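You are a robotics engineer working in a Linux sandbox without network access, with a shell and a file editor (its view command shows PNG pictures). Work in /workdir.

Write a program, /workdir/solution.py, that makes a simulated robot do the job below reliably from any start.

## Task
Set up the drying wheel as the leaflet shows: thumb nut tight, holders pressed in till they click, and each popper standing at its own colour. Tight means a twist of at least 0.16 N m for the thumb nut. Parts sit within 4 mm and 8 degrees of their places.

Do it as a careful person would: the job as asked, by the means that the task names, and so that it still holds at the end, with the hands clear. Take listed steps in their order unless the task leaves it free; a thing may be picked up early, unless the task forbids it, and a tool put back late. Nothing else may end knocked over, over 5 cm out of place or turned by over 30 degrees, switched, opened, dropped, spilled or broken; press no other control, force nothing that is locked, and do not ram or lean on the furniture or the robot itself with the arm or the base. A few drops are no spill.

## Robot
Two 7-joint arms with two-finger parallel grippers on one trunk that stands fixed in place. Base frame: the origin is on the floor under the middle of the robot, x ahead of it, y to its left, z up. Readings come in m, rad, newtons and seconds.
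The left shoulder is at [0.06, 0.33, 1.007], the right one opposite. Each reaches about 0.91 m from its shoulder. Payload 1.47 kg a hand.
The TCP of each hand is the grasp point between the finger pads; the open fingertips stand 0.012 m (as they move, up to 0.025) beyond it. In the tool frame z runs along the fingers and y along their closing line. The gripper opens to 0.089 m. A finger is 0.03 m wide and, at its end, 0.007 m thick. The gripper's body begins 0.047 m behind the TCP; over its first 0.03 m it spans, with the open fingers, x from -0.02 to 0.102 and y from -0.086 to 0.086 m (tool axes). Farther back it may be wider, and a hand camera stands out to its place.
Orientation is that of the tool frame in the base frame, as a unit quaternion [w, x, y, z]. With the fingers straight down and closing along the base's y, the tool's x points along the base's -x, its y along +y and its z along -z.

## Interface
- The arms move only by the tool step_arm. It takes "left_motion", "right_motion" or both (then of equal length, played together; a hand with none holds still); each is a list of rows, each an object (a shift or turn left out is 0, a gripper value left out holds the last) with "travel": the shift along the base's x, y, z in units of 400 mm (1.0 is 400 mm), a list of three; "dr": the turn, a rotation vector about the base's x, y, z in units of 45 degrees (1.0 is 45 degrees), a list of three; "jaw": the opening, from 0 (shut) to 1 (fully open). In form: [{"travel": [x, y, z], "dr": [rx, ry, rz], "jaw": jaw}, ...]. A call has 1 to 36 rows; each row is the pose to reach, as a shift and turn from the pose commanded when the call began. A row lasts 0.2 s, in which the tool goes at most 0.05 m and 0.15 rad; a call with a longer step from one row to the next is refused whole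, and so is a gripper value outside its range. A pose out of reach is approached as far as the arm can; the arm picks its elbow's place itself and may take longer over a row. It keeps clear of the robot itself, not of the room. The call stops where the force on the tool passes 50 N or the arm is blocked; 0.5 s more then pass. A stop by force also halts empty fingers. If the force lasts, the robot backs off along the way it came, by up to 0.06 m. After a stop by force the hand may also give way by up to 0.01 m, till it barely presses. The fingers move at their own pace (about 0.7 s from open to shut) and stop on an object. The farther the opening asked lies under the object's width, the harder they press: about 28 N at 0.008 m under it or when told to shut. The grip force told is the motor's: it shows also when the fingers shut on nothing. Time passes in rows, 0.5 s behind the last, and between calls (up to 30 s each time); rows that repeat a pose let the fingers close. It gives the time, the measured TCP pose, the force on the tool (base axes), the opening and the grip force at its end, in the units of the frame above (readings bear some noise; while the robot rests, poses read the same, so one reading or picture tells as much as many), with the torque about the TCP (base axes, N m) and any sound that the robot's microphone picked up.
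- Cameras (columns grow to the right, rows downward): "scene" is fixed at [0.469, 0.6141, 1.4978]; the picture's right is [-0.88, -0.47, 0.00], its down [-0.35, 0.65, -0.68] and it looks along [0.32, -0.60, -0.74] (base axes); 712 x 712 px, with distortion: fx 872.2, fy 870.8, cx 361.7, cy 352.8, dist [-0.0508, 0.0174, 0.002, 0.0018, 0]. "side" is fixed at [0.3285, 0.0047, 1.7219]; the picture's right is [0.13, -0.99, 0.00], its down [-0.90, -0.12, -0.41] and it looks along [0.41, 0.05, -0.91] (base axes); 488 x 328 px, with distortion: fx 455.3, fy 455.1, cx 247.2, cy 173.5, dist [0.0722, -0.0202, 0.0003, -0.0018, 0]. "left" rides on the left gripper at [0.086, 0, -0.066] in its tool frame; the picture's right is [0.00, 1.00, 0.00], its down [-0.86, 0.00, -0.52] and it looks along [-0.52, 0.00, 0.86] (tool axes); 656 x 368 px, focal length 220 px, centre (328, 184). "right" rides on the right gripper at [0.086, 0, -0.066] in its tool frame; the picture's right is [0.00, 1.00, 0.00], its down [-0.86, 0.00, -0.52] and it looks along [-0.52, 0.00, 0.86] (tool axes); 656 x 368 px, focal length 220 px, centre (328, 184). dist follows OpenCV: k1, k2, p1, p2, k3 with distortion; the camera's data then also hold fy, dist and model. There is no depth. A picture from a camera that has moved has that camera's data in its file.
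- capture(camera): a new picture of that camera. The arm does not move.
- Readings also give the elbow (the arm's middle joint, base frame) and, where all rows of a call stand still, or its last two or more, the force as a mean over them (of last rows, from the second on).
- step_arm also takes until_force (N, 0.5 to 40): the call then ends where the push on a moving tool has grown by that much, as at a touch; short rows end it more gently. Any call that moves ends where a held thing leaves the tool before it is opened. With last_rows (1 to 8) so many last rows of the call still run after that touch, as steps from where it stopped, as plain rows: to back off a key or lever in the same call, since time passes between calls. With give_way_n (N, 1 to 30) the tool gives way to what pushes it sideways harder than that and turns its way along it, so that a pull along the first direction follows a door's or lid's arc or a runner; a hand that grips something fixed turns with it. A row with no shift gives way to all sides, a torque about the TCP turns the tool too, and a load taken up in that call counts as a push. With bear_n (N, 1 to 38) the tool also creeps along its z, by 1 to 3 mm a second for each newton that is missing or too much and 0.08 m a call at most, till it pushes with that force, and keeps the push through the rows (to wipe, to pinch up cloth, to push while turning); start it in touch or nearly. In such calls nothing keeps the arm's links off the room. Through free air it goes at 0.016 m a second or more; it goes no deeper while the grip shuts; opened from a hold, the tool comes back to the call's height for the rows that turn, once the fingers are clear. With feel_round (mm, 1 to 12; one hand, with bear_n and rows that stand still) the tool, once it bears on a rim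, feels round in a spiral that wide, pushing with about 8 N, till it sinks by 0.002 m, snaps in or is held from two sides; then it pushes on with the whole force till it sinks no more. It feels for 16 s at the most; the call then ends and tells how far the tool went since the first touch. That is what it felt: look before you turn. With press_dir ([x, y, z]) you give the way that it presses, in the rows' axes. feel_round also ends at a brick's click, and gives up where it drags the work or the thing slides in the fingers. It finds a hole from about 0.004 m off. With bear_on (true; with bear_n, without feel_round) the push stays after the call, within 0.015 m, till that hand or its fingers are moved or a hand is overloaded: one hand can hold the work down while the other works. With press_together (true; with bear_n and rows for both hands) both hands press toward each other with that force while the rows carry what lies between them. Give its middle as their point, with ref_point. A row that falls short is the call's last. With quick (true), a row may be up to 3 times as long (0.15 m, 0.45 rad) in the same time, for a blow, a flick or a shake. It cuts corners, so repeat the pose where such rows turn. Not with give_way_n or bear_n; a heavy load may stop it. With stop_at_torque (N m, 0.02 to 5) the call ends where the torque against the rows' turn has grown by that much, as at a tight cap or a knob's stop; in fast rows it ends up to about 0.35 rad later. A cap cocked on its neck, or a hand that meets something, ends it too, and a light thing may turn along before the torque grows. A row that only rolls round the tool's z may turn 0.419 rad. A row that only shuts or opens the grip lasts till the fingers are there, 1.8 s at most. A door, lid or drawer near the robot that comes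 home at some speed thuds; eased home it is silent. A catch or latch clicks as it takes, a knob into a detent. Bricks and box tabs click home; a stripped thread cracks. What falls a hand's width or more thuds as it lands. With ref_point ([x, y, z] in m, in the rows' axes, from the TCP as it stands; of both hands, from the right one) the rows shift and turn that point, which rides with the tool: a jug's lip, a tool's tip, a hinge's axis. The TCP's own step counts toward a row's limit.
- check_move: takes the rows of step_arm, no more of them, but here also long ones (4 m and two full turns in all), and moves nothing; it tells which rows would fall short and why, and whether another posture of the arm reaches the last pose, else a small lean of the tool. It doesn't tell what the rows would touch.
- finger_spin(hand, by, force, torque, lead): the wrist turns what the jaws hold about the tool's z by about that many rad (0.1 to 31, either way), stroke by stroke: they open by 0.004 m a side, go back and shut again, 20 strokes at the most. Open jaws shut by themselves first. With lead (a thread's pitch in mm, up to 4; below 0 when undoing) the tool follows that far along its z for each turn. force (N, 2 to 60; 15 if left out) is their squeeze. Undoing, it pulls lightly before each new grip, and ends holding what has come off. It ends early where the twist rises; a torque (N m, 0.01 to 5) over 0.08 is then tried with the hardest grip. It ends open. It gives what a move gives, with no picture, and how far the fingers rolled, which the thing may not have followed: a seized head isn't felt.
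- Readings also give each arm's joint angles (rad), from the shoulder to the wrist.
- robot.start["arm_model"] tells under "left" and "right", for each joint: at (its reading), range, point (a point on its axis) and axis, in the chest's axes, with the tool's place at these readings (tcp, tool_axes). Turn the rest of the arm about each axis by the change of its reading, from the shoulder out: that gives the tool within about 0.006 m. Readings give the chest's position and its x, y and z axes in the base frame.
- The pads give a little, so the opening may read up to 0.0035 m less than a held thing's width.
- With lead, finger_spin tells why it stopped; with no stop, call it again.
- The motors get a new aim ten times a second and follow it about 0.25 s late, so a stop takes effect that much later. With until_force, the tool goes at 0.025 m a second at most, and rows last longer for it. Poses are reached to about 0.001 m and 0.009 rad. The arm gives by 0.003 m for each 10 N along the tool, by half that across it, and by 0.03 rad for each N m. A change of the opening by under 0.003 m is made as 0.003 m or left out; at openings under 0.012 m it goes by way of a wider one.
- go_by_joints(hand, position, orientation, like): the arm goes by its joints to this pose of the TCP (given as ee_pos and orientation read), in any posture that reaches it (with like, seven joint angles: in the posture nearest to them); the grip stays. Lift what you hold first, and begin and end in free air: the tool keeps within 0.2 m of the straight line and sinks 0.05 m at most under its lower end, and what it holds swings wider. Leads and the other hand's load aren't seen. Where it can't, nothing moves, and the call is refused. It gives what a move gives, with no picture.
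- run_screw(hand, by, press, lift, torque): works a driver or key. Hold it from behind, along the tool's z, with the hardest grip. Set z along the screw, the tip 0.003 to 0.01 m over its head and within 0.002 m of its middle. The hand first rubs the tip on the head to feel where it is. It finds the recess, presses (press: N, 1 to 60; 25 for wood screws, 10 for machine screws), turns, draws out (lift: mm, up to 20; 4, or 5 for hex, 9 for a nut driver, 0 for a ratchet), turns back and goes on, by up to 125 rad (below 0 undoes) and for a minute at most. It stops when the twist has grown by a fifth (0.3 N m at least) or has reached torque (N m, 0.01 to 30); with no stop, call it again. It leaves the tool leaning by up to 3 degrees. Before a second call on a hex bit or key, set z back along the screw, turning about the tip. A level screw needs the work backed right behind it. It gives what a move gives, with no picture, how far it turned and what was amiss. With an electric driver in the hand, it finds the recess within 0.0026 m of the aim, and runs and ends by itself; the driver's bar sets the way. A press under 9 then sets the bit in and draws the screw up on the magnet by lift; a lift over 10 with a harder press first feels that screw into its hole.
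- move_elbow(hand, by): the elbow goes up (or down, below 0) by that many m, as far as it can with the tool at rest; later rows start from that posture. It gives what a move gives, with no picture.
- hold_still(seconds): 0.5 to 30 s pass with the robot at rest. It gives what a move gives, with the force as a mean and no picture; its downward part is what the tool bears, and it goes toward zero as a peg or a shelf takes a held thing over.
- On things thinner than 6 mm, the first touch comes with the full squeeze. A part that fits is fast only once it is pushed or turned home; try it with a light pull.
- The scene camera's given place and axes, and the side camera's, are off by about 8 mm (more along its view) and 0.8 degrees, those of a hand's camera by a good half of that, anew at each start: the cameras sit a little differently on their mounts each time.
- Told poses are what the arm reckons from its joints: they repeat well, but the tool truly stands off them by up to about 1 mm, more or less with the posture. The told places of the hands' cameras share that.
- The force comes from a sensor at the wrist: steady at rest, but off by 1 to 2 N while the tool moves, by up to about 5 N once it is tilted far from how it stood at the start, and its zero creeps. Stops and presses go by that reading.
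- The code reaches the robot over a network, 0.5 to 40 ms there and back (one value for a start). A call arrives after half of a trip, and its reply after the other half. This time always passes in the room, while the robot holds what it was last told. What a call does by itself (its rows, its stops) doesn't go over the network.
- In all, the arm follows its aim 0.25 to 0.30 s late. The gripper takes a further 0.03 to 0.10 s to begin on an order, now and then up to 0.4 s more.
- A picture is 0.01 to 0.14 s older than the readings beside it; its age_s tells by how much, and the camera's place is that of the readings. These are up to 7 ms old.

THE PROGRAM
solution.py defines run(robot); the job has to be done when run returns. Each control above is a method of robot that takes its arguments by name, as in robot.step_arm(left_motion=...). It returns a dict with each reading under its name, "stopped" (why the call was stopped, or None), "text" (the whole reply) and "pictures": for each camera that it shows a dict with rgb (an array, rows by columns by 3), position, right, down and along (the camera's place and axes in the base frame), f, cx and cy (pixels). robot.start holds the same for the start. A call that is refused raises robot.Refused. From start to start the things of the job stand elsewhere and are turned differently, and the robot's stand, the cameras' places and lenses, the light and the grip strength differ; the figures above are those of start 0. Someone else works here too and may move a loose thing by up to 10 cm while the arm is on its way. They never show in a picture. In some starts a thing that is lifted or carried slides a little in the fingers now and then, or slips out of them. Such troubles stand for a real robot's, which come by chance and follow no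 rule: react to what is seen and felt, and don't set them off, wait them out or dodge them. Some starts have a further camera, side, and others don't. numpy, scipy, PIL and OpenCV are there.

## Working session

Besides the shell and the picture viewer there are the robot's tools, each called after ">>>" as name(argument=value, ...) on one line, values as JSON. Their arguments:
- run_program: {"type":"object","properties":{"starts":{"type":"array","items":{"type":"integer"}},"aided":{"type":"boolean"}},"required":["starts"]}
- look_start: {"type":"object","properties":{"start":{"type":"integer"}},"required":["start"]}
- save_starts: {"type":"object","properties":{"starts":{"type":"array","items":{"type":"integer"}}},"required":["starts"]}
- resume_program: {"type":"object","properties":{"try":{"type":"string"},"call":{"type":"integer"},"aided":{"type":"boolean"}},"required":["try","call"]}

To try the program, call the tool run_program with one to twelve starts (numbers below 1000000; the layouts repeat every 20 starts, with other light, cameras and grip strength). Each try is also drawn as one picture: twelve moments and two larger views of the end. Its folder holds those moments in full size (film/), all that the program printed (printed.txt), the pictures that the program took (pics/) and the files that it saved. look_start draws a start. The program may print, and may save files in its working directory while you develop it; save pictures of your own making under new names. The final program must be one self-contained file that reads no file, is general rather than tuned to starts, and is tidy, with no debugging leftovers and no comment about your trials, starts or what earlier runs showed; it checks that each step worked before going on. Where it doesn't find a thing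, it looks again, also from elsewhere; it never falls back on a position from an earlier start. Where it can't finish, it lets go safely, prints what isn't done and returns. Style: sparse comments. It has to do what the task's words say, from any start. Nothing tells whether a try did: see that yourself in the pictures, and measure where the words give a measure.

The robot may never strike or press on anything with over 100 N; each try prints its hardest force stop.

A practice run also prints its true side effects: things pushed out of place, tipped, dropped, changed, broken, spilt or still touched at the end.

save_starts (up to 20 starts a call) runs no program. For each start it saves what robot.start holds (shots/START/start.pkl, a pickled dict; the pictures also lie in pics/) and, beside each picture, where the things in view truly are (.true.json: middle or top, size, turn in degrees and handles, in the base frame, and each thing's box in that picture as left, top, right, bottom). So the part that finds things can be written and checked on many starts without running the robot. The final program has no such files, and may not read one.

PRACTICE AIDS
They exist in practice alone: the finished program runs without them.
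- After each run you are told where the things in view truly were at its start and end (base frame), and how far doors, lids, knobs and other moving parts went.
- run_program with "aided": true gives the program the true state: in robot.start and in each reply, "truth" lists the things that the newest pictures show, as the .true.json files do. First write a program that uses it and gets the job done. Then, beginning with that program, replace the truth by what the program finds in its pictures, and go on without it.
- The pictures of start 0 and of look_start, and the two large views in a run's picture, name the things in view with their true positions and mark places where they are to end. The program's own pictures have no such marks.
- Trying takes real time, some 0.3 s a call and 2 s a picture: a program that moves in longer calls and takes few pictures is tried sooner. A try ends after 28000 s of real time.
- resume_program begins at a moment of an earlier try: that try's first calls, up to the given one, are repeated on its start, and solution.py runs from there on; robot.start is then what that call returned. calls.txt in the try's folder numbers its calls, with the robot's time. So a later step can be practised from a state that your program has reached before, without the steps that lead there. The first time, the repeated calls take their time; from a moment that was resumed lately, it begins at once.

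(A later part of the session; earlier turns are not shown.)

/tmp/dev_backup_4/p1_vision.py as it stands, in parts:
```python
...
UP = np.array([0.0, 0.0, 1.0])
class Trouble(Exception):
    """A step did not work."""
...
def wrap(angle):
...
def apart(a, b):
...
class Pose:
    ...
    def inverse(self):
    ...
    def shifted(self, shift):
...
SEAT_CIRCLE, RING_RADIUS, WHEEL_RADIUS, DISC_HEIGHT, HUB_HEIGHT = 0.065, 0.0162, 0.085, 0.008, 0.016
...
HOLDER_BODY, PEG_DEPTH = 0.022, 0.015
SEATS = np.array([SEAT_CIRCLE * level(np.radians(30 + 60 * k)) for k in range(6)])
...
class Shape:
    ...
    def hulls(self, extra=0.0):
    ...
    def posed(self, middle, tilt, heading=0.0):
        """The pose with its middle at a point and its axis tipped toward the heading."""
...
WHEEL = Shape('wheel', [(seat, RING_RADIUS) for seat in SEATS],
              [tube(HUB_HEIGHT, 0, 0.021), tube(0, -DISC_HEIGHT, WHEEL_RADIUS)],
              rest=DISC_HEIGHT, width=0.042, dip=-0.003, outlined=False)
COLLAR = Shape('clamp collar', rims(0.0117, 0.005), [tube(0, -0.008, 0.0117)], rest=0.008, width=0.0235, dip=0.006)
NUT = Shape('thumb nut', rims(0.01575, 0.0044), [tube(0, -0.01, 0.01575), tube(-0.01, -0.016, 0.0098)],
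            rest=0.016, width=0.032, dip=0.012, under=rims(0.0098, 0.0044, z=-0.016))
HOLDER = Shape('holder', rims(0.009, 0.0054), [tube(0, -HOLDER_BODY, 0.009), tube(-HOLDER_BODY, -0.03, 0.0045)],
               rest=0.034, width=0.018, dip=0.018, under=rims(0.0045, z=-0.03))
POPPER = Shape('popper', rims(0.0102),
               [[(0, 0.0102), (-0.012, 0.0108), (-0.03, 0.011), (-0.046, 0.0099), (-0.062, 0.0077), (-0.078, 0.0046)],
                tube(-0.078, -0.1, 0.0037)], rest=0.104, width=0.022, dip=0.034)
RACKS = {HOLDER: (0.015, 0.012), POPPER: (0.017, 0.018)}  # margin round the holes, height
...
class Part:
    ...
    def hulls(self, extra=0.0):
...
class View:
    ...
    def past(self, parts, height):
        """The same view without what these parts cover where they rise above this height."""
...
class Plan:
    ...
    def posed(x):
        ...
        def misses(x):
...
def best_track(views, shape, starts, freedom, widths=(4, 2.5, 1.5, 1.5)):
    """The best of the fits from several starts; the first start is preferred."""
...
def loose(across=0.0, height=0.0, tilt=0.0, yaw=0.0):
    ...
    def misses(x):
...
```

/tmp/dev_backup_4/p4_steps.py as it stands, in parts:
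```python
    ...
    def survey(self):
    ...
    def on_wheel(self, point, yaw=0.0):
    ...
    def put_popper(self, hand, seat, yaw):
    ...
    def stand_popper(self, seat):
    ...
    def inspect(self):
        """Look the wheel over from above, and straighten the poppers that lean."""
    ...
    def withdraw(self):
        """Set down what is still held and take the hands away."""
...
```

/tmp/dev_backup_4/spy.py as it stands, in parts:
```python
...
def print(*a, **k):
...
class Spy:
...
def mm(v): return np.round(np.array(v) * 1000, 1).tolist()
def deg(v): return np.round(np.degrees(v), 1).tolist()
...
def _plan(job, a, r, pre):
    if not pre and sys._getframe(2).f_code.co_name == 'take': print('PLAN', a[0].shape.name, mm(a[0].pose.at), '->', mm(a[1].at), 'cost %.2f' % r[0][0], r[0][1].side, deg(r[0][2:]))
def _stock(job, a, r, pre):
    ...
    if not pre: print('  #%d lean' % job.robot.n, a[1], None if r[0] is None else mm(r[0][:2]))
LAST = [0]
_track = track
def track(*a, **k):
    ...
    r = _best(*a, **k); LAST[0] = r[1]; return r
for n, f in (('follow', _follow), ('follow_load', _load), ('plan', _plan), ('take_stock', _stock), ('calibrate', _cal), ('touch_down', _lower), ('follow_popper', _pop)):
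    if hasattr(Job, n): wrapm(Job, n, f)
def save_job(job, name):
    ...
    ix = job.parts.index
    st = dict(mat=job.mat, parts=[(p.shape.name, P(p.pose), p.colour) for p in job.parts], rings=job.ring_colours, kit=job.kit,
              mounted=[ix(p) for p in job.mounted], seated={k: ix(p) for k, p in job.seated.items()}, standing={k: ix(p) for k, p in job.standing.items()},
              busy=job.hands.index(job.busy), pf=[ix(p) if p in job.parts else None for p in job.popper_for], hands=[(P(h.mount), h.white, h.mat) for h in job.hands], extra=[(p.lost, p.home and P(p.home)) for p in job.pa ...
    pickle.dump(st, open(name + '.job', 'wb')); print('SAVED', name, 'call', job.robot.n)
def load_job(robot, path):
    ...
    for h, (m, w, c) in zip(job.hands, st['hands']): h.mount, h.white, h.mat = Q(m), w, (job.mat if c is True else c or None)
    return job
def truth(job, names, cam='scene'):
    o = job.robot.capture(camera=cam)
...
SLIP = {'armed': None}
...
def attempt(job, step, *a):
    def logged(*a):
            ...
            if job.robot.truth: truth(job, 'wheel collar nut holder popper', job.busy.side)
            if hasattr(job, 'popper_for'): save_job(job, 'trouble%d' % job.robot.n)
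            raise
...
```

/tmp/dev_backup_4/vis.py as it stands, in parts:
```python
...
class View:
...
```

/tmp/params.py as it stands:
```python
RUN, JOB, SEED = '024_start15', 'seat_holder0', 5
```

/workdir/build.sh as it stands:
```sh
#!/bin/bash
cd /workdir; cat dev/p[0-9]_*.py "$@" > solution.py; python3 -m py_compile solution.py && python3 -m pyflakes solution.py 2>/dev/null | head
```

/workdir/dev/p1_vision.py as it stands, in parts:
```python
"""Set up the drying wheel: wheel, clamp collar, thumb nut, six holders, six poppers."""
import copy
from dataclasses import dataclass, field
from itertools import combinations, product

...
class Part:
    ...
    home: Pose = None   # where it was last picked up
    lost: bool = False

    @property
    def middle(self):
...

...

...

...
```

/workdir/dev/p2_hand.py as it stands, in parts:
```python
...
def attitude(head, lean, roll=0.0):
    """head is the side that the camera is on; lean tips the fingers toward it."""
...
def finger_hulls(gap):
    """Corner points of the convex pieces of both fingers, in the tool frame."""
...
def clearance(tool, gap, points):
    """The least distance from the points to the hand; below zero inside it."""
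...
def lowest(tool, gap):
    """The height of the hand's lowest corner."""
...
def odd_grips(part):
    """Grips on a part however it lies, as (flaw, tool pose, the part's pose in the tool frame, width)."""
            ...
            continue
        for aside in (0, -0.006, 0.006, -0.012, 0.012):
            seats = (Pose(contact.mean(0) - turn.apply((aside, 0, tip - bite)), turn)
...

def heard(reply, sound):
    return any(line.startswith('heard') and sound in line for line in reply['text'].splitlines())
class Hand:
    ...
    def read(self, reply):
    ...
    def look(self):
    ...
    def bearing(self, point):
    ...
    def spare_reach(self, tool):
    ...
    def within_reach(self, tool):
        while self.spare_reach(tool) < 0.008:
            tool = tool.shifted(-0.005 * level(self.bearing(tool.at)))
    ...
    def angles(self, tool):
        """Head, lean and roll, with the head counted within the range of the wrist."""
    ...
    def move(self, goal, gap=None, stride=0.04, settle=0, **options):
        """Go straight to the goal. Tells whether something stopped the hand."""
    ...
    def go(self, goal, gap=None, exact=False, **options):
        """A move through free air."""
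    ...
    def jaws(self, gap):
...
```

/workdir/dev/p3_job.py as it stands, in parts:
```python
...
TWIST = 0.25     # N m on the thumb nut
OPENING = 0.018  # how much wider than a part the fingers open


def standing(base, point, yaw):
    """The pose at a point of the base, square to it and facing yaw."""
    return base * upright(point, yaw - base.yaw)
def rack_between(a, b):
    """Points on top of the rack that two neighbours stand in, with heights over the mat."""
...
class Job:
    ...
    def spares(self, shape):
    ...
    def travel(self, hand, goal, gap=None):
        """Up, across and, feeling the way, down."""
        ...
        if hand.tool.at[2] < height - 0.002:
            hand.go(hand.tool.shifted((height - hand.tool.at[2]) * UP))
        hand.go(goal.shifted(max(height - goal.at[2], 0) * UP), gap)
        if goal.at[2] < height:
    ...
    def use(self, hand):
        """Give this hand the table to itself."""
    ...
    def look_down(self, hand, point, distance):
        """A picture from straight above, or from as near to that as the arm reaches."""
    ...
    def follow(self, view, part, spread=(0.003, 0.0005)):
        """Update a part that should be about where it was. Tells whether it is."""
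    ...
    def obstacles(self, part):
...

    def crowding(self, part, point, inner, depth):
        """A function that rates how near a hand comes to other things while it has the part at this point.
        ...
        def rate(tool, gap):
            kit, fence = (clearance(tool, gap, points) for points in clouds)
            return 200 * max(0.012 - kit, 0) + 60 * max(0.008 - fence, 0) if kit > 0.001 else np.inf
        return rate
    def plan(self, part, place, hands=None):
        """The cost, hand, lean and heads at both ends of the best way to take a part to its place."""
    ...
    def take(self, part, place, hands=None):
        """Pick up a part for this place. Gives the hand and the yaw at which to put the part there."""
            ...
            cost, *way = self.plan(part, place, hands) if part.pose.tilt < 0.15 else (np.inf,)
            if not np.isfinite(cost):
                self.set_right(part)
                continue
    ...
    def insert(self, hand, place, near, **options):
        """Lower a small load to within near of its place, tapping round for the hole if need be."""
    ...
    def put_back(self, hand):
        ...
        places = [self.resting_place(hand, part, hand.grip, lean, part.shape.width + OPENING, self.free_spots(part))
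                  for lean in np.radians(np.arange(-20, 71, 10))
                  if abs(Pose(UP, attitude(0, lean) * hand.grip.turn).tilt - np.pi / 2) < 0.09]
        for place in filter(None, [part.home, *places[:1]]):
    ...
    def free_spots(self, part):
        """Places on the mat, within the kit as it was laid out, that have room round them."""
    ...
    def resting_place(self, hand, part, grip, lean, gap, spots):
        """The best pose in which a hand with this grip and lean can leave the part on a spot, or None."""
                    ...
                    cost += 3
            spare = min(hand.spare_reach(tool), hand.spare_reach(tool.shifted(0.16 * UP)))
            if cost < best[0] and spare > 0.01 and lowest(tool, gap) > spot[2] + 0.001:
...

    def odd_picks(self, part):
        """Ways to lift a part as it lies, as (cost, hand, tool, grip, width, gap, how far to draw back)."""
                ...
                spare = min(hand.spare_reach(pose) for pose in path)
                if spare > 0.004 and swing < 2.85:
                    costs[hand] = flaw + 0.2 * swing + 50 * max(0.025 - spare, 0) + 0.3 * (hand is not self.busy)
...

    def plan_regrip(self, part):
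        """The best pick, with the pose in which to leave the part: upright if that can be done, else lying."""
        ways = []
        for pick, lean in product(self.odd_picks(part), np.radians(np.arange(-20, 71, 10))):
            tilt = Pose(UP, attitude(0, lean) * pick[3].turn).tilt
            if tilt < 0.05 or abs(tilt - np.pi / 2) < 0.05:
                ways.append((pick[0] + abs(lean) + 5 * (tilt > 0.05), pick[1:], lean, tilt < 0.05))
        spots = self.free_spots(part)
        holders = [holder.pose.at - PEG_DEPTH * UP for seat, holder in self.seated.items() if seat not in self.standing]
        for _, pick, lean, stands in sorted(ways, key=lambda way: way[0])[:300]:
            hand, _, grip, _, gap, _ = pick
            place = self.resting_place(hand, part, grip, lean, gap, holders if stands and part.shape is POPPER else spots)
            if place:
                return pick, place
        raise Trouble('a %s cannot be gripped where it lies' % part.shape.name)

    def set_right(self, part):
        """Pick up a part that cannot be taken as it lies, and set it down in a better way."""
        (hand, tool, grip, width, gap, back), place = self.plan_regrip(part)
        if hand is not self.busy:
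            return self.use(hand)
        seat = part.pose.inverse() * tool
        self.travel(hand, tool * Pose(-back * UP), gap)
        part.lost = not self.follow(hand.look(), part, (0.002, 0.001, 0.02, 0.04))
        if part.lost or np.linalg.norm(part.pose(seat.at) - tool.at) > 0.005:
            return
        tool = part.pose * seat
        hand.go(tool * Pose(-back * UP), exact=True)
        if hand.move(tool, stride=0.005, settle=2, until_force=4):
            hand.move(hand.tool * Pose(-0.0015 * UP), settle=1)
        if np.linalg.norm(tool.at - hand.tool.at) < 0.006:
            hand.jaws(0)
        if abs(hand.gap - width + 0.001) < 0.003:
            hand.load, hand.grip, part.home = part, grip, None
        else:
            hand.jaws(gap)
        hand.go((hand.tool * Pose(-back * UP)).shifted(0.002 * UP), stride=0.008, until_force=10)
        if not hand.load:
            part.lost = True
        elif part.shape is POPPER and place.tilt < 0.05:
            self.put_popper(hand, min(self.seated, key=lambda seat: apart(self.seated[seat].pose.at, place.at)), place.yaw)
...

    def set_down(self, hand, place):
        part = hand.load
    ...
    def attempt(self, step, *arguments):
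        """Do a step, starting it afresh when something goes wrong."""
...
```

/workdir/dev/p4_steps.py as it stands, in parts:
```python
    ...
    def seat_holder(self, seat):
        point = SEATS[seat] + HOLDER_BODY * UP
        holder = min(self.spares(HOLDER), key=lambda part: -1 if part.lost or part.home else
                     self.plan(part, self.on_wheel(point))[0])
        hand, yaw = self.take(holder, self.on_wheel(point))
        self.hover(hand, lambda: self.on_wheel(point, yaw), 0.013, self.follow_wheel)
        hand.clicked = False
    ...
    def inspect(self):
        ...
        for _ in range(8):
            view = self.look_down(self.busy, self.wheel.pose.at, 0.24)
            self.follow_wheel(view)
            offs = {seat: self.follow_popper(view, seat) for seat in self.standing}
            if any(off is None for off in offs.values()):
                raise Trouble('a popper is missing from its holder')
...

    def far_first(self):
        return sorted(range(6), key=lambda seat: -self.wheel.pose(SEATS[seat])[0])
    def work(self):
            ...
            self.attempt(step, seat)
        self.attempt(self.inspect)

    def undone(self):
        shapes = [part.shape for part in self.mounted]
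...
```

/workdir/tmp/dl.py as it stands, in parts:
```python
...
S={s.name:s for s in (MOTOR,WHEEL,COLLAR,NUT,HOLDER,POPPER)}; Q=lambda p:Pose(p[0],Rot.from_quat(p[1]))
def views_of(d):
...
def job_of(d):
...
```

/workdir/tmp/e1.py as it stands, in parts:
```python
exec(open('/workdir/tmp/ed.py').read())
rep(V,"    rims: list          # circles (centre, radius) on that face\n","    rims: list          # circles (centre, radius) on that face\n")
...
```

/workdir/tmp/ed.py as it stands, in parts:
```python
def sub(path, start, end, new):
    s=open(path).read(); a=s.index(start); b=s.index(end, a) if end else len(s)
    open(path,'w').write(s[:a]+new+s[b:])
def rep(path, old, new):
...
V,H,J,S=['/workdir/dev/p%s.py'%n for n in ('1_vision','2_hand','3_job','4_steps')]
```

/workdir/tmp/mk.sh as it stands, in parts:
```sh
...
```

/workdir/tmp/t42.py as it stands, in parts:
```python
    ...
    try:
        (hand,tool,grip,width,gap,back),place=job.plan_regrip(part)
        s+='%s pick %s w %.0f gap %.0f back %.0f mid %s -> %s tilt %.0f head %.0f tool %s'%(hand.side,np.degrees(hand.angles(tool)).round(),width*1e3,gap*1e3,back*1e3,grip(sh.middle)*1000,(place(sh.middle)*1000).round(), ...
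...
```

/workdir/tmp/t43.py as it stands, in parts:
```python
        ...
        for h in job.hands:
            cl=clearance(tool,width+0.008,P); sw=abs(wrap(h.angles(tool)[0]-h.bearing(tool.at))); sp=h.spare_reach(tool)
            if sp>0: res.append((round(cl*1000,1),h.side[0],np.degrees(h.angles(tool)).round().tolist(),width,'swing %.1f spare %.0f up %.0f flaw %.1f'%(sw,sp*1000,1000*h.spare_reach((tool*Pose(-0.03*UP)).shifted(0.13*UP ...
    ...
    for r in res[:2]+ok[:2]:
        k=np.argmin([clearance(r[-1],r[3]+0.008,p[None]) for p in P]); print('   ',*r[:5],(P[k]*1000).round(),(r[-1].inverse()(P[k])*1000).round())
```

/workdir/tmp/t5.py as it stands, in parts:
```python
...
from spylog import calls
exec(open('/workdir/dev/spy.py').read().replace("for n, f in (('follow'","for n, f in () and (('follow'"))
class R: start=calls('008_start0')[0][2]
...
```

```bash
cd /workdir; sed -i 's/width+0.008/width+0.005/g; s/r\[3\]+0.008/r[3]+0.005/; s/<2.3\]/<2.85]/' tmp/t43.py; python3 tmp/t43.py 1 4 18 20 22 24 25 6
```

```text
1 holder [709. 223. 758.] [92.6  1.5] 117
    7.0 l [-178.0, -7.0, 0.0] 0.018 swing 2.9 spare 109 up 85 flaw 1.9 [731. 215. 854.] [-43.  -9. -70.]
    2.5 l [-178.0, -7.0, 0.0] 0.018 swing 2.9 spare 103 up 79 flaw 0.8 [725. 202. 768.] [-18. -21.  12.]
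    -3.9 l [2.0, 37.0, 0.0] 0.018 swing 0.2 spare 217 up 218 flaw 2.5 [725. 210. 768.] [ 9. 14. 21.]
    -6.6 l [92.0, -10.0, 3.0] 0.03 swing 1.8 spare 63 up 37 flaw 1.5 [741. 280. 854.] [ 32.  30. -84.]
4 holder [620. 105. 758.] [  89.  -114.1] 176
    -3.8 r [-23.0, 30.0, -1.0] 0.03 swing 1.1 spare 63 up 50 flaw 1.8 [622.  82. 773.] [11. 20. 14.]
    -3.8 l [-23.0, 30.0, -1.0] 0.03 swing 0.0 spare 250 up 239 flaw 1.8 [622.  82. 773.] [11. 20. 14.]
    -3.8 r [-23.0, 30.0, -1.0] 0.03 swing 1.1 spare 63 up 50 flaw 1.8 [622.  82. 773.] [11. 20. 14.]
    -3.8 l [-23.0, 30.0, -1.0] 0.03 swing 0.0 spare 250 up 239 flaw 1.8 [622.  82. 773.] [11. 20. 14.]
6 popper [811. 102. 765.] [ 97.7 -88.9] 8
    -12.4 l [88.0, -2.0, -20.0] 0.022 swing 1.8 spare 24 up 12 flaw 2.7 [734.  66. 893.] [ -28.  -28. -127.]
    -12.4 l [-92.0, 2.0, 20.0] 0.022 swing 1.3 spare 24 up 12 flaw 2.7 [734.  66. 893.] [  28.   28. -127.]
    -12.4 l [88.0, -2.0, -20.0] 0.022 swing 1.8 spare 24 up 12 flaw 2.7 [734.  66. 893.] [ -28.  -28. -127.]
    -12.4 l [-92.0, 2.0, 20.0] 0.022 swing 1.3 spare 24 up 12 flaw 2.7 [734.  66. 893.] [  28.   28. -127.]
18 holder [626. 228. 758.] [89.3  7.5] 119
    0.5 l [-172.0, -11.0, 0.0] 0.018 swing 2.8 spare 200 up 172 flaw 1.5 [640. 215. 762.] [-16. -15.  21.]
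    0.5 l [8.0, 11.0, 0.0] 0.018 swing 0.3 spare 200 up 172 flaw 1.5 [640. 215. 762.] [16. 15. 21.]
    0.5 l [-172.0, -11.0, 0.0] 0.018 swing 2.8 spare 200 up 172 flaw 1.5 [640. 215. 762.] [-16. -15.  21.]
    0.5 l [8.0, 11.0, 0.0] 0.018 swing 0.3 spare 200 up 172 flaw 1.5 [640. 215. 762.] [16. 15. 21.]
20 holder [691. 139. 758.] [91.1 65.6] 108
    0.3 l [-114.0, 1.0, 10.0] 0.018 swing 1.7 spare 111 up 88 flaw 1.6 [671. 146. 762.] [ 7. 20. 16.]
    0.3 l [-114.0, 1.0, 10.0] 0.018 swing 1.7 spare 112 up 89 flaw 2.0 [671. 146. 762.] [ 1. 20. 16.]
    0.3 l [-114.0, 1.0, 10.0] 0.018 swing 1.7 spare 111 up 88 flaw 1.6 [671. 146. 762.] [ 7. 20. 16.]
    0.3 l [-114.0, 1.0, 10.0] 0.018 swing 1.7 spare 112 up 89 flaw 2.0 [671. 146. 762.] [ 1. 20. 16.]
22 holder [620. 170. 758.] [  90.1 -130.2] 125
    -1.9 l [52.0, -10.0, 10.0] 0.018 swing 1.2 spare 86 up 54 flaw 2.3 [593. 165. 783.] [-14. -21.   4.]
    -1.9 r [50.0, 30.0, 0.0] 0.018 swing 0.1 spare 100 up 96 flaw 2.4 [594. 161. 783.] [-17. -12. -13.]
    -1.9 l [52.0, -10.0, 10.0] 0.018 swing 1.2 spare 86 up 54 flaw 2.3 [593. 165. 783.] [-14. -21.   4.]
    -1.9 r [50.0, 30.0, 0.0] 0.018 swing 0.1 spare 100 up 96 flaw 2.4 [594. 161. 783.] [-17. -12. -13.]
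24 popper [742. -27. 759.] [  85.1 -100.9] 48
    -1.2 r [79.0, 25.0, 0.0] 0.022 swing 1.0 spare 53 up 39 flaw 2.2 [680. -60. 819.] [ 17. -54. -35.]
    -1.2 r [-101.0, -25.0, 0.0] 0.022 swing 2.1 spare 53 up 39 flaw 2.2 [680. -60. 819.] [-17.  54. -35.]
    -1.2 r [79.0, 25.0, 0.0] 0.022 swing 1.0 spare 53 up 39 flaw 2.2 [680. -60. 819.] [ 17. -54. -35.]
    -1.2 r [-101.0, -25.0, 0.0] 0.022 swing 2.1 spare 53 up 39 flaw 2.2 [680. -60. 819.] [-17.  54. -35.]
25 popper [784. 144. 759.] [ 86.6 -76.9] 16
    -0.8 l [-77.0, 3.0, 10.0] 0.022 swing 1.1 spare 12 up -6 flaw 1.7 [729.  91. 819.] [ 15.  55. -47.]
    -1.1 l [-77.0, 3.0, 10.0] 0.022 swing 1.0 spare 9 up -9 flaw 1.8 [738.  82. 811.] [ 19.  49. -38.]
    -0.8 l [-77.0, 3.0, 10.0] 0.022 swing 1.1 spare 12 up -6 flaw 1.7 [729.  91. 819.] [ 15.  55. -47.]
    -1.1 l [-77.0, 3.0, 10.0] 0.022 swing 1.0 spare 9 up -9 flaw 1.8 [738.  82. 811.] [ 19.  49. -38.]
```

```bash
cd /workdir; cat > /tmp/e.py <<'E'
exec(open('/workdir/tmp/ed.py').read())
rep(H,"for aside in (0, -0.006, 0.006, -0.012, 0.012):","for aside in np.arange(-0.02, 0.021, 0.004):")
rep(J,"return 200 * max(0.012 - kit, 0) + 60 * max(0.008 - fence, 0) if kit > 0.001 else np.inf",
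"""if kit < -0.003:
                return np.inf
            return 200 * max(0.012 - kit, 0) + 2000 * max(0.001 - kit, 0) + 60 * max(0.008 - fence, 0)""")
rep(J,"swing < 2.85","swing < 2.9")
E
python3 /tmp/e.py; python3 - <<'E'
import pickle
D=pickle.load(open('/workdir/tmp/drops.pkl','rb'))
print([(i,d['shape'][:3],round(d['truth'][0]['tilt']),round(d['truth'][0]['centre'][2]*1000)) for i,d in enumerate(D)])
E
python3 tmp/t42.py 1 4 6 8 18 20 22 24 25
```

```text
[(0, 'hol', 90, 828), (1, 'hol', 90, 758), (2, 'hol', 0, 764), (3, 'hol', 0, 764), (4, 'hol', 90, 758), (5, 'hol', 90, 828), (6, 'pop', 98, 765), (7, 'pop', 86, 10), (8, 'cla', 180, 753), (9, 'thu', 0, 757), (10, 'hol', 0, 764), (11, 'hol', 0, 776), (12, 'hol', 0, 776), (13, 'hol', 90, 770), (14, 'hol', 0, 768), (15, 'hol', 90, 758), (16, 'cla', 0, 4), (17, 'thu', 0, 757), (18, 'hol', 90, 758), (19, 'hol', 90, 758), (20, 'hol', 90, 758), (21, 'hol', 93, 758), (22, 'hol', 90, 758), (23, 'hol', 90, 758), (24, 'pop', 86, 759), (25, 'pop', 86, 759)]
1 holder [709. 223. 758.] tilt 93 head 2: a holder cannot be gripped where it lies 1s
4 holder [620. 105. 758.] tilt 89 head -114: left pick [-24.  10.  -1.] w 30 gap 48 back 60 mid [ 8.   0.  21.6] -> [ 611. -110.  759.] tilt 90 head -69 tool [21. 10.  0.] 1s
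6 popper [811. 102. 765.] tilt 98 head -89: a popper cannot be gripped where it lies 1s
8 clamp collar [ 597. -142.  753.] tilt 0 head 0: normal 1.5 a clamp collar cannot be gripped where it lies 1s
18 holder [626. 228. 758.] tilt 89 head 8: left pick [ 8. 11.  0.] w 18 gap 36 back 30 mid [ 4.1  0.  21.3] -> [ 610. -160.  759.] tilt 90 head -42 tool [-42.  10.   0.] 1s
20 holder [691. 139. 758.] tilt 91 head 66: left pick [66. 19.  0.] w 18 gap 28 back 30 mid [-15.8   0.   16.6] -> [ 610. -160.  759.] tilt 90 head -42 tool [-42.  20.   0.] 1s
22 holder [620. 170. 758.] tilt 90 head -130: left pick [50. 10.  0.] w 18 gap 23 back 30 mid [-4.1  0.  20.7] -> [ 610. -135.  758.] tilt 90 head 120 tool [-60.  10.   0.] 1s
24 popper [742. -27. 759.] tilt 85 head -101: a popper cannot be gripped where it lies 0s
25 popper [784. 144. 759.] tilt 87 head -77: a popper cannot be gripped where it lies 1s
```

```bash
cd /workdir; sed -i 's/swing < 2.9:/swing < 3:/' dev/p3_job.py; cat > tmp/t44.py <<'E'
exec(open('/workdir/tmp/dl.py').read())
for i,d in enumerate(D):
    if str(i) not in sys.argv[1:]: continue
    t=d['truth'][0]; c=np.array(t['centre']); sh=S[d['shape']]
    job=job_of(d); vs=[v.past(job.parts,c[2]-0.01) for v in views_of(d)]
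    q,met=best_track(vs,sh,[sh.posed(c,np.radians(t['tilt']),h) for h in np.radians(np.arange(0,360,10))],loose(0.001,0.001,0.05,0.1))
    if not 20<t['tilt']<160: q=sh.posed(c,0)
    part=Part(sh,q); job.parts.append(part)
    picks=sorted(job.odd_picks(part),key=lambda p:p[0]); print(i,len(list(odd_grips(part))),len(picks),len(job.free_spots(part)),len(job.seated),len(job.standing))
    for p in picks[:4]: print('  %.1f'%p[0],p[1].side,np.degrees(p[1].angles(p[2])),p[3](sh.middle)*1000,p[4:])
    P=job.obstacles(part); P=P[np.linalg.norm((P-c)[:,:2],axis=1)<0.16]; res=[]
    for flaw,tool,grip,width in odd_grips(part):
        for h in job.hands:
            if h.spare_reach(tool)>0:
                path=[tool*Pose(-s*UP) for s in (0,0.03,0.06,0.09)]
                res.append(([round(clearance(p,width+0.005,P)*1000) for p in path],h.side[0],np.degrees(h.angles(tool)).round(),[round(h.spare_reach(p)*1000) for p in path],round(1000*h.spare_reach(path[1].shifted(0.1*UP))),round(flaw,1)))
    for r in sorted(res,key=lambda r:-r[0][0])[:6]: print('     ',*r)
E
python3 tmp/t44.py 24 25 6 8
```

```text
6 222 0 12 6 2
      [-8, -8, -8, 6] l [ 88.  -2. -20.] [25, 34, 42, 48] 21 2.9
      [-8, -8, -15, -18] l [-92.   2.  20.] [25, 34, 42, 48] 21 2.9
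      [-12, -12, -11, 5] l [ 88.  -2. -20.] [24, 33, 41, 47] 20 2.7
      [-12, -12, -15, -18] l [-92.   2.  20.] [24, 33, 41, 47] 20 2.7
      [-16, -16, -15, 4] l [ 88.  -2. -20.] [23, 32, 40, 46] 18 2.5
      [-16, -16, -15, -18] l [-92.   2.  20.] [23, 32, 40, 46] 18 2.5
8 0 0 17 0 0
24 154 0 12 6 0
      [-1, 10, 16, 38] r [79. 25.  0.] [54, 59, 62, 64] 46 2.1
      [-1, 10, 16, 38] r [-101.  -25.    0.] [54, 59, 62, 64] 46 2.1
      [-4, 6, 12, 32] r [79. 15.  0.] [36, 39, 40, 39] 24 1.8
      [-4, 6, 12, 32] r [-101.  -15.    0.] [36, 39, 40, 39] 24 1.8
      [-7, 5, 10, 31] r [79. 15.  0.] [34, 37, 38, 37] 22 1.7
      [-7, 5, 10, 31] r [-101.  -15.    0.] [34, 37, 38, 37] 22 1.7
25 140 0 12 6 0
      [-1, 4, 10, 21] l [-77.   3.  10.] [10, 14, 17, 18] -1 1.7
      [-1, 2, 6, 19] l [-77.   3.  10.] [12, 16, 19, 20] 1 1.7
      [-2, -2, 3, 17] l [-77.   3.  10.] [14, 18, 21, 22] 3 1.7
      [-3, 4, 13, 24] l [-77.   3.  10.] [8, 12, 15, 16] -3 1.8
      [-5, -5, 2, 14] l [-79.  13.  10.] [31, 37, 42, 46] 22 2.4
      [-6, -4, 13, 24] l [103.  -3. -10.] [8, 12, 15, 16] -3 1.8
```

```bash
cd /workdir; cat > /tmp/e.py <<'E'
exec(open('/workdir/tmp/ed.py').read())
sub(H,"        for aside in np.arange(-0.02","def heard","""        for aside in np.arange(-0.02, 0.021, 0.004):
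            seat = Pose(contact.mean(0) - turn.apply((aside, 0, tip)), turn)
            seat = seat * Pose(min((floor + 0.0012 - lowest(pose * seat, width)) / along, 0.016) * UP)
            x, _, z = seat.inverse()(contact).T
            hold = np.clip(np.minimum(0.0155 - np.abs(x), tip - z) / 0.005, 0, 1).mean()
            if hold > 0.3:
                flaw = 3 * (1 - hold) + 20 * abs(aside) + 2 * abs(across) + 3 * (1 + along)
                yield flaw, pose * seat, seat.inverse(), width


""")
sub(J,"    def odd_picks(self","    def plan_regrip","""    def way_out(self, part):
        \"\"\"The level shift that brings a part out from under the wheel.\"\"\"
        hull, hub, shift = np.vstack(part.hulls()), self.wheel.pose.at, np.zeros(3)
        outward = (part.middle - hub) * (1, 1, 0) / apart(part.middle, hub)
        while hull[:, 2].max() < hub[2] and np.hypot(*(hull + shift - hub).T[:2]).min() < WHEEL_RADIUS + 0.004:
            shift = shift + 0.004 * outward
        return shift

    def odd_picks(self, part):
        \"\"\"Ways to lift a part as it lies.\"\"\"
        rate, out = self.crowding(part, part.middle, 0, 0.03), self.way_out(part)
        for flaw, tool, grip, width in odd_grips(part):
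            near = (tool * Pose(-0.03 * UP)).shifted(out)
            path = [tool, tool * Pose(-0.015 * UP), tool.shifted(out), near, near.shifted(0.03 * UP)]
            flaw += 2 * sum(np.linalg.norm(tool.at - miss.at) < 0.01 for miss in part.misses)
            for hand, slack in product(self.hands, (OPENING, 0.01, 0.005)):
                swing = abs(wrap(hand.angles(tool)[0] - hand.bearing(tool.at)))
                spare = min(hand.spare_reach(pose) for pose in path)
                if spare > 0.004 and swing < 3:
                    cost = flaw + 0.5 * max(rate(pose, width + slack) for pose in [*path, near.shifted(0.06 * UP)])
                    cost += 0.2 * swing + 50 * max(0.025 - spare, 0) + 80 * (OPENING - slack)
                    if np.isfinite(cost):
                        yield Pick(cost + 0.3 * (hand is not self.busy), hand, tool, grip, width, width + slack)

""")
sub(J,"    def plan_regrip","    def set_down","""    def plan_regrip(self, part):
        \"\"\"The best pick, with the pose in which to leave the part: upright if that can be done, else lying.\"\"\"
        ways = []
        for pick, lean in product(self.odd_picks(part), PLACING_LEANS):
            tilt = Pose(UP, attitude(0, lean) * pick.grip.turn).tilt
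            if tilt < 0.05 or abs(tilt - np.pi / 2) < 0.05:
                ways.append((pick.cost + abs(lean) + 5 * (tilt > 0.05), pick, lean, tilt < 0.05))
        spots = self.free_spots(part)
        holders = [holder.pose.at - PEG_DEPTH * UP for seat, holder in self.seated.items() if seat not in self.standing]
        for _, pick, lean, stands in sorted(ways, key=lambda way: way[0])[:300]:
            place = self.resting_place(pick.hand, part, pick.grip, lean, pick.gap,
                                       holders if stands and part.shape is POPPER else spots)
            if place:
                return pick, place
        raise Trouble('a %s cannot be gripped where it lies' % part.shape.name)

    def set_right(self, part):
        \"\"\"Pick up a part that cannot be taken as it lies, and set it down in a better way.\"\"\"
        (_, hand, tool, grip, width, gap), place = self.plan_regrip(part)
        self.use(hand)
        seat, out, back = part.pose.inverse() * tool, self.way_out(part), Pose(-0.03 * UP)
        self.travel(hand, (tool * back).shifted(out), gap)
        part.lost = not self.follow(hand.look(), part, (0.002, 0.001, 0.02, 0.04))
        if part.lost or np.linalg.norm(part.pose(seat.at) - tool.at) > 0.005:
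            return
        tool = part.pose * seat
        hand.go(tool * back, exact=True, stride=0.005, until_force=6)
        if hand.move(tool, stride=0.005, settle=2, until_force=4):
            hand.move(hand.tool * Pose(-0.0015 * UP), settle=1)
        if np.linalg.norm(tool.at - hand.tool.at) < 0.006:
            hand.jaws(0)
        if abs(hand.gap - width + 0.001) > 0.003:
            hand.jaws(gap)
            hand.move(tool * back, stride=0.008)
            hand.move((tool * back).shifted(out))
            part.misses.append(tool)
            part.lost = True
            return
        hand.load, hand.grip, part.home = part, grip, None
        for goal in (tool.shifted(0.003 * UP), tool.shifted(0.003 * UP + out), (tool * back).shifted(out)):
            hand.move(goal, stride=0.005)
        if part.shape is POPPER and place.tilt < 0.05:
            seat = min(self.seated, key=lambda seat: apart(self.seated[seat].pose.at, place.at))
            self.put_popper(hand, seat, place.yaw)
        else:
            self.set_down(hand, place)

""")
rep(J,"for lean in np.radians(np.arange(-20, 71, 10))\n","for lean in PLACING_LEANS\n")
rep(J,"OPENING = 0.018  # how much wider than a part the fingers open\n","""OPENING = 0.018  # how much wider than a part the fingers open
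PLACING_LEANS = np.radians(np.arange(-20, 71, 10))

Pick = namedtuple('Pick', 'cost hand tool grip width gap')
""")
rep(V,"import copy\n","import copy\nfrom collections import namedtuple\n")
rep(V,"    lost: bool = False\n","    lost: bool = False\n    misses: list = field(default_factory=list)  # tool poses from which it could not be gripped\n")
rep(J,"hand.go(hand.tool.shifted((height - hand.tool.at[2]) * UP))\n        hand.go(goal.shifted(max(height - goal.at[2], 0) * UP), gap)",
"hand.go(hand.within_reach(hand.tool.shifted((height - hand.tool.at[2]) * UP)))\n        hand.go(hand.within_reach(goal.shifted((height - goal.at[2]) * UP)) if goal.at[2] < height else goal, gap)")
rep(H,"while self.spare_reach(tool) < 0.008:","while self.spare_reach(tool) < 0.004:")
E
python3 /tmp/e.py; sed -i 's/(hand,tool,grip,width,gap,back),place=/back=0; (_,hand,tool,grip,width,gap),place=/' tmp/t42.py;  (python3 tmp/t42.py 0 1 2 3 4 5 6 7 8 9 10 11 12 > /tmp/a.txt &) ; python3 tmp/t42.py $(seq 13 30); sleep 20; cat /tmp/a.txt
```

```text
13 holder [650. 180. 770.] tilt 89 head -79: left pick [11. 20. -1.] w 30 gap 48 back 0 mid [-8.   0.  19.3] -> [ 611. -111.  758.] tilt 90 head -69 tool [21. 10. -0.] 2s
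14 holder [586. 215. 768.] tilt 0 head 0: normal 0.0 left pick [ 0. 40.  0.] w 18 gap 36 back 0 mid [-18.6   0.   12.1] -> [ 611. -161.  764.] tilt 0 head 0 tool [-42.  40.   0.] 9s
15 holder [554. 181. 758.] tilt 90 head -179: left pick [-179.  -30.    0.] w 18 gap 36 back 0 mid [-3.5  0.  26.9] -> [ 611. -161.  764.] tilt 0 head 159 tool [-42.  60.   0.] 1s
17 thumb nut [ 630. -101.  757.] tilt 0 head 0: normal 0.2 right pick [-80.  -0.   0.] w 32 gap 50 back 0 mid [ 0.   0.  17.7] -> [ 610. -160.  758.] tilt 0 head 0 tool [17. -0.  0.] 8s
18 holder [626. 228. 758.] tilt 89 head 8: left pick [ 8. 11.  0.] w 18 gap 36 back 0 mid [ 4.1  0.  20.7] -> [ 610. -160.  759.] tilt 90 head -42 tool [-42.  10.   0.] 1s
19 holder [633. 123. 758.] tilt 92 head -174: left pick [-84.  10.   2.] w 30 gap 48 back 0 mid [ 0.   0.  19.7] -> [ 610. -110.  758.] tilt 90 head -69 tool [21. 10.  0.] 2s
20 holder [691. 139. 758.] tilt 91 head 66: left pick [66. 19.  0.] w 18 gap 28 back 0 mid [-15.8   0.   16.4] -> [ 610. -160.  759.] tilt 90 head -42 tool [-42.  20.   0.] 2s
21 holder [609. 135. 758.] tilt 94 head 16: left pick [-74.  10.  -4.] w 30 gap 48 back 0 mid [-8.   0.  18.6] -> [ 610. -135.  758.] tilt 90 head 30 tool [-60.  10.   0.] 2s
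22 holder [620. 170. 758.] tilt 90 head -130: left pick [-130.   10.    0.] w 18 gap 23 back 0 mid [ 0.1  0.  19.8] -> [ 610. -160.  759.] tilt 90 head -42 tool [-42.  10.   0.] 2s
23 holder [574.   0. 758.] tilt 89 head 2: left pick [ 2. 11.  0.] w 18 gap 36 back 0 mid [-3.9  0.  19.2] -> [ 610. -135.  759.] tilt 90 head -40 tool [-40.  10.   0.] 2s
24 popper [742. -27. 759.] tilt 85 head -101: right pick [-101.  -35.    0.] w 22 gap 40 back 0 mid [-27.    0.   44.6] -> [619.  58. 876.] tilt 0 head 0 tool [35. 50.  0.] 1s
25 popper [784. 144. 759.] tilt 87 head -77: a popper cannot be gripped where it lies 1s
0 holder [735.  68. 828.] tilt 93 head -19: right pick [69. 30.  3.] w 30 gap 48 back 0 mid [-8.   0.  20.4] -> [ 611. -160.  759.] tilt 90 head -73 tool [17. -0.  0.] 1s
1 holder [709. 223. 758.] tilt 93 head 2: left pick [ 2. 47.  0.] w 18 gap 36 back 0 mid [-10.6   0.   17.9] -> [ 611. -160.  759.] tilt 90 head -42 tool [-42.  50.   0.] 3s
2 holder [610. 214. 764.] tilt 0 head 0: normal 7.9 left pick [ 0. 10.  0.] w 18 gap 36 back 0 mid [-8.7  0.  12.9] -> [ 611. -135.  765.] tilt 0 head 0 tool [-40.  10.   0.] 10s
3 holder [612. 139. 764.] tilt 0 head 0: normal 2.6 left pick [-20.  10.   0.] w 18 gap 36 back 0 mid [-4.7  0.  12.9] -> [ 611. -135.  765.] tilt 0 head 0 tool [-40.  10.   0.] 14s
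4 holder [620. 105. 758.] tilt 89 head -114: left pick [-24.  20.  -1.] w 30 gap 48 back 0 mid [ 0.   0.  22.3] -> [ 611. -110.  759.] tilt 90 head -69 tool [21. 10.  0.] 2s
5 holder [639.  50. 828.] tilt 89 head -87: left pick [-177.    0.    1.] w 30 gap 48 back 0 mid [-4.   0.  17.3] -> [ 611. -135.  759.] tilt 90 head 30 tool [-60.  10.   0.] 2s
6 popper [811. 102. 765.] tilt 98 head -89: left pick [-96.  32.  12.] w 22 gap 40 back 0 mid [-19.   0.   8.] -> [ 611. -160.  761.] tilt 90 head -42 tool [-42.  40.  -0.] 0s
8 clamp collar [ 597. -142.  753.] tilt 0 head 0: normal 1.5 right pick [-70.  -0.   0.] w 24 gap 41 back 0 mid [ 4.   0.  22.1] -> [ 661. -161.  753.] tilt 0 head 0 tool [16. -0.  0.] 3s
9 thumb nut [ 613. -118.  757.] tilt 0 head 0: normal 0.3 right pick [10. -0.  0.] w 32 gap 50 back 0 mid [ 8.   0.  17.7] -> [ 611. -161.  757.] tilt 0 head 0 tool [17. -0.  0.] 9s
10 holder [690. 116. 764.] tilt 0 head 0: normal 6.4 left pick [-60.  50.   0.] w 18 gap 36 back 0 mid [-3.1  0.  18.4] -> [ 611. -161.  764.] tilt 0 head -111 tool [-42.  50.   0.] 11s
```

```bash
cd /workdir; python3 tmp/t44.py 25; grep -h PLAN runs/033*/log.txt runs/026*/log.txt | awk '{for(i=1;i<=NF;i++) if($i=="cost") print $(i+1)}' | sort -n | tail -5
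```

```text
25 332 7 12 6 0
  6.7 left [-76.9   3.4  10. ] [-30.    0.   18.7] (0.022, 0.027)
  6.7 left [-76.9   3.4  10. ] [-26.    0.   18.9] (0.022, 0.039999999999999994)
  6.9 left [-76.9   3.4  10. ] [-34.    0.   18.4] (0.022, 0.027)
  7.4 left [-76.9   3.4  10. ] [-26.    0.   18.9] (0.022, 0.032)
      [-1, 4, 10, 21] l [-77.   3.  10.] [10, 14, 17, 18] -1 1.7
      [-1, 2, 6, 19] l [-77.   3.  10.] [12, 16, 19, 20] 1 1.7
      [-1, -1, 3, 15] l [-79.  13.  10.] [28, 35, 40, 44] 21 2.4
      [-2, -2, 3, 17] l [-77.   3.  10.] [14, 18, 21, 22] 3 1.7
      [-2, 3, 6, 17] l [-79.  13.  10.] [27, 33, 38, 42] 19 2.6
      [-3, 3, 13, 23] l [-77.   3.  10.] [8, 12, 15, 16] -3 1.8
5.28
5.28
5.28
5.28
5.28grep: runs/033*/log.txt: No such file or directory
```

```bash
cd /workdir; cat > /tmp/e.py <<'E'
exec(open('/workdir/tmp/ed.py').read())
rep(J,"""            if tilt < 0.05 or abs(tilt - np.pi / 2) < 0.05:
                ways.append((pick.cost + abs(lean) + 5 * (tilt > 0.05), pick, lean, tilt < 0.05))""",
"""            if tilt < 0.05 or abs(tilt - np.pi / 2) < 0.2:
                detour = (tilt > 0.05) * (5 + 10 * abs(tilt - np.pi / 2))
                ways.append((pick.cost + abs(lean) + detour, pick, lean, tilt < 0.05))""")
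rep(J,"hand.spare_reach(tool.shifted(0.16 * UP)))","hand.spare_reach(tool.shifted(0.08 * UP)))")
rep(J,"def crowding(self, part, point, inner, depth):","def crowding(self, part, point, inner, depth, least=0.001):")
rep(J,"if kit < -0.003:","if kit < least:")
rep(J,"self.crowding(part, part.middle, 0, 0.03)","self.crowding(part, part.middle, 0, 0.03, -0.003)")
E
python3 /tmp/e.py; python3 tmp/t42.py 25
cat > /tmp/e.py <<'E'
exec(open('/workdir/tmp/ed.py').read())
P='/workdir/dev/spy.py'
rep(P,"rings=job.ring_colours, kit=job.kit,","rings=job.ring_colours, kit=job.kit, racks=job.racks,")
rep(P,"    pickle.dump(st, open(name + '.job', 'wb'));","""    if name == 'survey':
        pickle.dump([dict(v.__dict__, rgb=v.rgb.astype(np.float16), told=None) for v in job.first_views], open('views.pkl', 'wb'))
    st['views'] = getattr(job, 'views_from', None)
    pickle.dump(st, open(name + '.job', 'wb'));""")
rep(P,"    return job\n","""    job.views_from = st.get('views') or path.rsplit('/', 1)[0]
    job.first_views = []
    if 'racks' in st:
        job.racks = st['racks']
        for d in pickle.load(open(job.views_from + '/views.pkl', 'rb')):
            v = View.__new__(View); v.__dict__.update(d); v.rgb = v.rgb.astype(np.float32); job.first_views.append(v)
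    else:
        sys.path.insert(0, '/workdir/tmp'); import oldviews
        o = oldviews.survey(job.views_from.rsplit('/', 1)[1]); first = [Part(S[n], Q(p), c) for n, p, c in o['st']['parts']]
        for v in o['views']:
            m, white, _ = o['st']['hands'][v['side'] == 'left']; w, x, y, z = v['q']; tool = Pose(np.array(v['pos']), Rot.from_quat([x, y, z, w]))
            job.first_views.append(View(v['pic'], Q(m), white, [tool(h) for h in finger_hulls(v['gap'])]).past(first, 0))
        job.kit = np.array([p.pose.at[:2] for p in first])
        job.racks = np.vstack([rack_between(a, b) for sh in RACKS for a, b in combinations([p for p in first if p.shape is sh], 2) if apart(a.pose.at, b.pose.at) < 0.062])
    return job
""")
s=open(P).read().replace("if hasattr(job, 'popper_for'):","if job.popper_for:").replace("'cost %.2f' % r[0][0], r[0][1].side, deg(r[0][2:]))","'cost %.2f' % r[0][0], r[0][1:] and r[0][1].side, deg(r[0][2:]))")
s=s.replace("LAST = [0]\n","""def pp(shape, p): return '%s tilt %.0f head %.0f' % (mm(p(shape.middle)), np.degrees(p.tilt), np.degrees(p.heading))
def _regrip(job, a, r, pre):
    if pre: return
    k, place = r[0]; sh = a[0].shape
    print('REGRIP', sh.name, pp(sh, a[0].pose), '| cost %.1f' % k.cost, k.hand.side, deg(k.hand.angles(k.tool)), 'gap', mm(k.gap), 'mid', mm(k.grip(sh.middle)), '->', pp(sh, place), deg(k.hand.angles(place * k.grip.inverse())))
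def _locate(job, a, r, pre):
    if pre: return print('LOCATE', a[0].shape.name, 'call', job.robot.n)
    print('  located', pp(a[0].shape, a[0].pose), 'call', job.robot.n)
    if job.robot.truth:
        t = min(job.robot.truth, key=lambda t: np.linalg.norm(np.array(t['centre']) - a[0].middle)); print('    true', t['name'], mm(t['centre']), t['tilt'])
def _spot(job, a, r, pre):
    if not pre and r[0][1] is not None: print('  spot %.1f' % r[0][0], pp(a[1].shape, r[0][1]))
LAST = [0]
""").replace("('follow_popper', _pop))","('follow_popper', _pop), ('plan_regrip', _regrip), ('locate', _locate), ('spot', _spot))")
open(P,'w').write(s)
E
python3 /tmp/e.py; ./build.sh dev/spy.py dev/exp3.py; cat dev/exp3.py; cat dev/exp4.py
```

```text
25 popper [784. 144. 759.] tilt 87 head -77: left pick [-77.   3.  10.] w 22 gap 27 back 0 mid [-30.    0.   18.7] -> [ 610. -135.  762.] tilt 80 head -40 tool [-40.  10.   0.] 1s
_run = run
def run(robot):
    _run(Spy(robot))
def run(robot):
    robot.start = {**pickle.load(open('/workdir/shots/1/start.pkl','rb')), **robot.hold_still(seconds=0.5)}
    job = load_job(Spy(robot), '/workdir/runs/026_start21/seat_holder0.job')
    h = job.busy
    def show(tag):
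        o = job.robot.capture(camera='left'); print('!!!', tag, [(*np.round(np.array(t['centre'])*1000).astype(int).tolist(), t['tilt']) for t in o['truth'] if ('holder' in t['name'] and t['centre'][0] < 0.69) or 'motor' in t['name'] or 'wheel' in t['name']])
    show('start')
    for seat, lean, dh, f in ((0, 0.2, 0, 20), (5, 0.2, 0, 20), (0, 0.2, 1.2, 20), (5, 0.2, 1.2, 20), (4, 0.2, 0, 44)):
        p = job.seated[seat].pose.at
        turn = attitude(h.bearing(p) + dh, lean); gap = 0.006
        tool = Pose(p - turn.apply((-0.015, 0, fingertip(gap))), turn)
        job.travel(h, tool.shifted(0.01 * UP), gap); h.go(tool.shifted(0.008 * UP), exact=True)
        h.move(tool.shifted(-0.005 * UP), stride=0.0016, settle=2, until_force=3)
        if f > 30:
            for k in range(13):
                o = h.nudge(-0.0035 * UP); print('!!!', h.tool.at, h.force, o['stopped'])
                if h.force[2] > 25: show('load')
                if h.force[2] > 42 or o['stopped']: break
        else:
            h.clicked = False; h.press(f, tool.at[2] - 0.005)
        for _ in range(2): h.move(tool.shifted(0.02 * UP), stride=0.005, settle=1)
        show((seat, lean, dh))
```

```bash
cd /workdir; cat > /tmp/e.py <<'E'
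exec(open('/workdir/tmp/ed.py').read())
rep(V,"    lost: bool = False\n","    lost: bool = False\n    tries: int = 0\n")
sub(S,"        holder = min(self.spares(HOLDER)","        hand, yaw = self.take(holder","""        holder = min(self.spares(HOLDER),
                     key=lambda part: (part.tries > 2, -part.tries, self.plan(part, self.on_wheel(point))[0]))
        holder.tries += 1
""")
sub(S,"            if any(off is None for off in offs.values()):","            cages =","""            missing = [seat for seat, off in offs.items() if off is None]
            if missing:
                popper = self.standing.pop(missing[0])
                self.mounted.remove(popper)
                popper.lost = True
                self.attempt(self.stand_popper, missing[0])
                continue
""")
sub(S,"    def far_first","    def undone","""    def fill_seats(self, step):
        \"\"\"Do a step at each seat, the far ones first. One that fails waits till the others have made room.\"\"\"
        later = []
        for seat in sorted(range(6), key=lambda seat: -self.wheel.pose(SEATS[seat])[0]):
            try:
                self.attempt(step, seat)
            except Trouble:
                if later:
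                    raise
                later.append(seat)
        for seat in later:
            self.attempt(step, seat)

    def work(self):
        for step in (self.survey, self.mount_wheel, self.mount_collar, self.start_nut, self.tighten_nut):
            self.attempt(step)
        self.fill_seats(self.seat_holder)
        self.fill_seats(self.stand_popper)
        self.inspect()

""")
rep(J,"""            if not np.isfinite(cost):
                self.set_right(part)""","""            if not np.isfinite(cost) and shape is WHEEL:
                raise Trouble('the wheel is out of reach')
            if not np.isfinite(cost):
                self.set_right(part)""")
rep(S,"        self.inspect()\n","        self.attempt(self.inspect)\n")
rep(S,"""            view = self.look_down(self.busy, self.wheel.pose.at, 0.24)
""","""            for seat in set(self.seated) - set(self.standing):
                self.stand_popper(seat)
            view = self.look_down(self.busy, self.wheel.pose.at, 0.24)
""")
sub(S,"            missing = [seat for","            cages =","""            for seat in [seat for seat, off in offs.items() if off is None]:
                self.popper_for[seat].lost = True
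                self.mounted.remove(self.standing.pop(seat))
            if len(self.standing) < len(self.seated):
                continue
""")
E
python3 /tmp/e.py; cat > dev/exp6.py <<'E'
def run(robot):
    o = robot.hold_still(seconds=0.5)
    robot.start = {**pickle.load(open('/workdir/shots/1/start.pkl','rb')), **o}
    job = load_job(Spy(robot), '/workdir/runs/%s/%s.job' % (RUN, JOB))
    if 'PREP' in globals(): PREP(job)
    rng = np.random.default_rng(SEED)
    shapes = [p.shape for p in job.mounted]
    seats = sorted(range(6), key=lambda seat: -job.wheel.pose(SEATS[seat])[0])
    todo = [(job.mount_collar,)] * (COLLAR not in shapes) + [(job.start_nut,), (job.tighten_nut,)] * (NUT not in shapes)
    todo += [(job.seat_holder, s) for s in seats if s not in job.seated] + [(job.stand_popper, s) for s in seats if s not in job.standing]
    for step in todo[:globals().get('STEPS', 99)]:
        SLIP['armed'] = rng.random() * 0.9 if rng.random() < globals().get('PDROP', 1) and step[0] != job.tighten_nut else None
        t0 = job.robot.n
        try:
            job.attempt(*step); print('!!! ok', step[0].__name__, step[1:], 'calls', t0, job.robot.n)
        except (Trouble, robot.Refused) as t:
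            print('!!! FAILED', step[0].__name__, step[1:], t); break
    job.withdraw()
E
ls runs/026_start23/*.job runs/026_start21/*.job; tmp/mk.sh exp6 026_start21 tighten_nut 1 "STEPS=4"
```

```text
runs/026_start21/inspect.job
runs/026_start21/mount_collar.job
runs/026_start21/mount_wheel.job
runs/026_start21/seat_holder0.job
runs/026_start21/seat_holder1.job
runs/026_start21/seat_holder2.job
runs/026_start21/seat_holder3.job
runs/026_start21/seat_holder4.job
runs/026_start21/seat_holder5.job
runs/026_start21/stand_popper0.job
runs/026_start21/stand_popper1.job
runs/026_start21/stand_popper2.job
runs/026_start21/stand_popper3.job
runs/026_start21/stand_popper4.job
runs/026_start21/stand_popper5.job
runs/026_start21/start_nut.job
runs/026_start21/survey.job
runs/026_start21/tighten_nut.job
runs/026_start21/trouble364.job
runs/026_start23/inspect.job
runs/026_start23/mount_collar.job
runs/026_start23/mount_wheel.job
runs/026_start23/seat_holder0.job
runs/026_start23/seat_holder1.job
runs/026_start23/seat_holder2.job
runs/026_start23/seat_holder3.job
runs/026_start23/seat_holder4.job
runs/026_start23/seat_holder5.job
runs/026_start23/stand_popper0.job
runs/026_start23/stand_popper1.job
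runs/026_start23/stand_popper2.job
runs/026_start23/stand_popper3.job
runs/026_start23/stand_popper4.job
runs/026_start23/stand_popper5.job
runs/026_start23/start_nut.job
runs/026_start23/survey.job
runs/026_start23/tighten_nut.job
SAVED tighten_nut call 124
```

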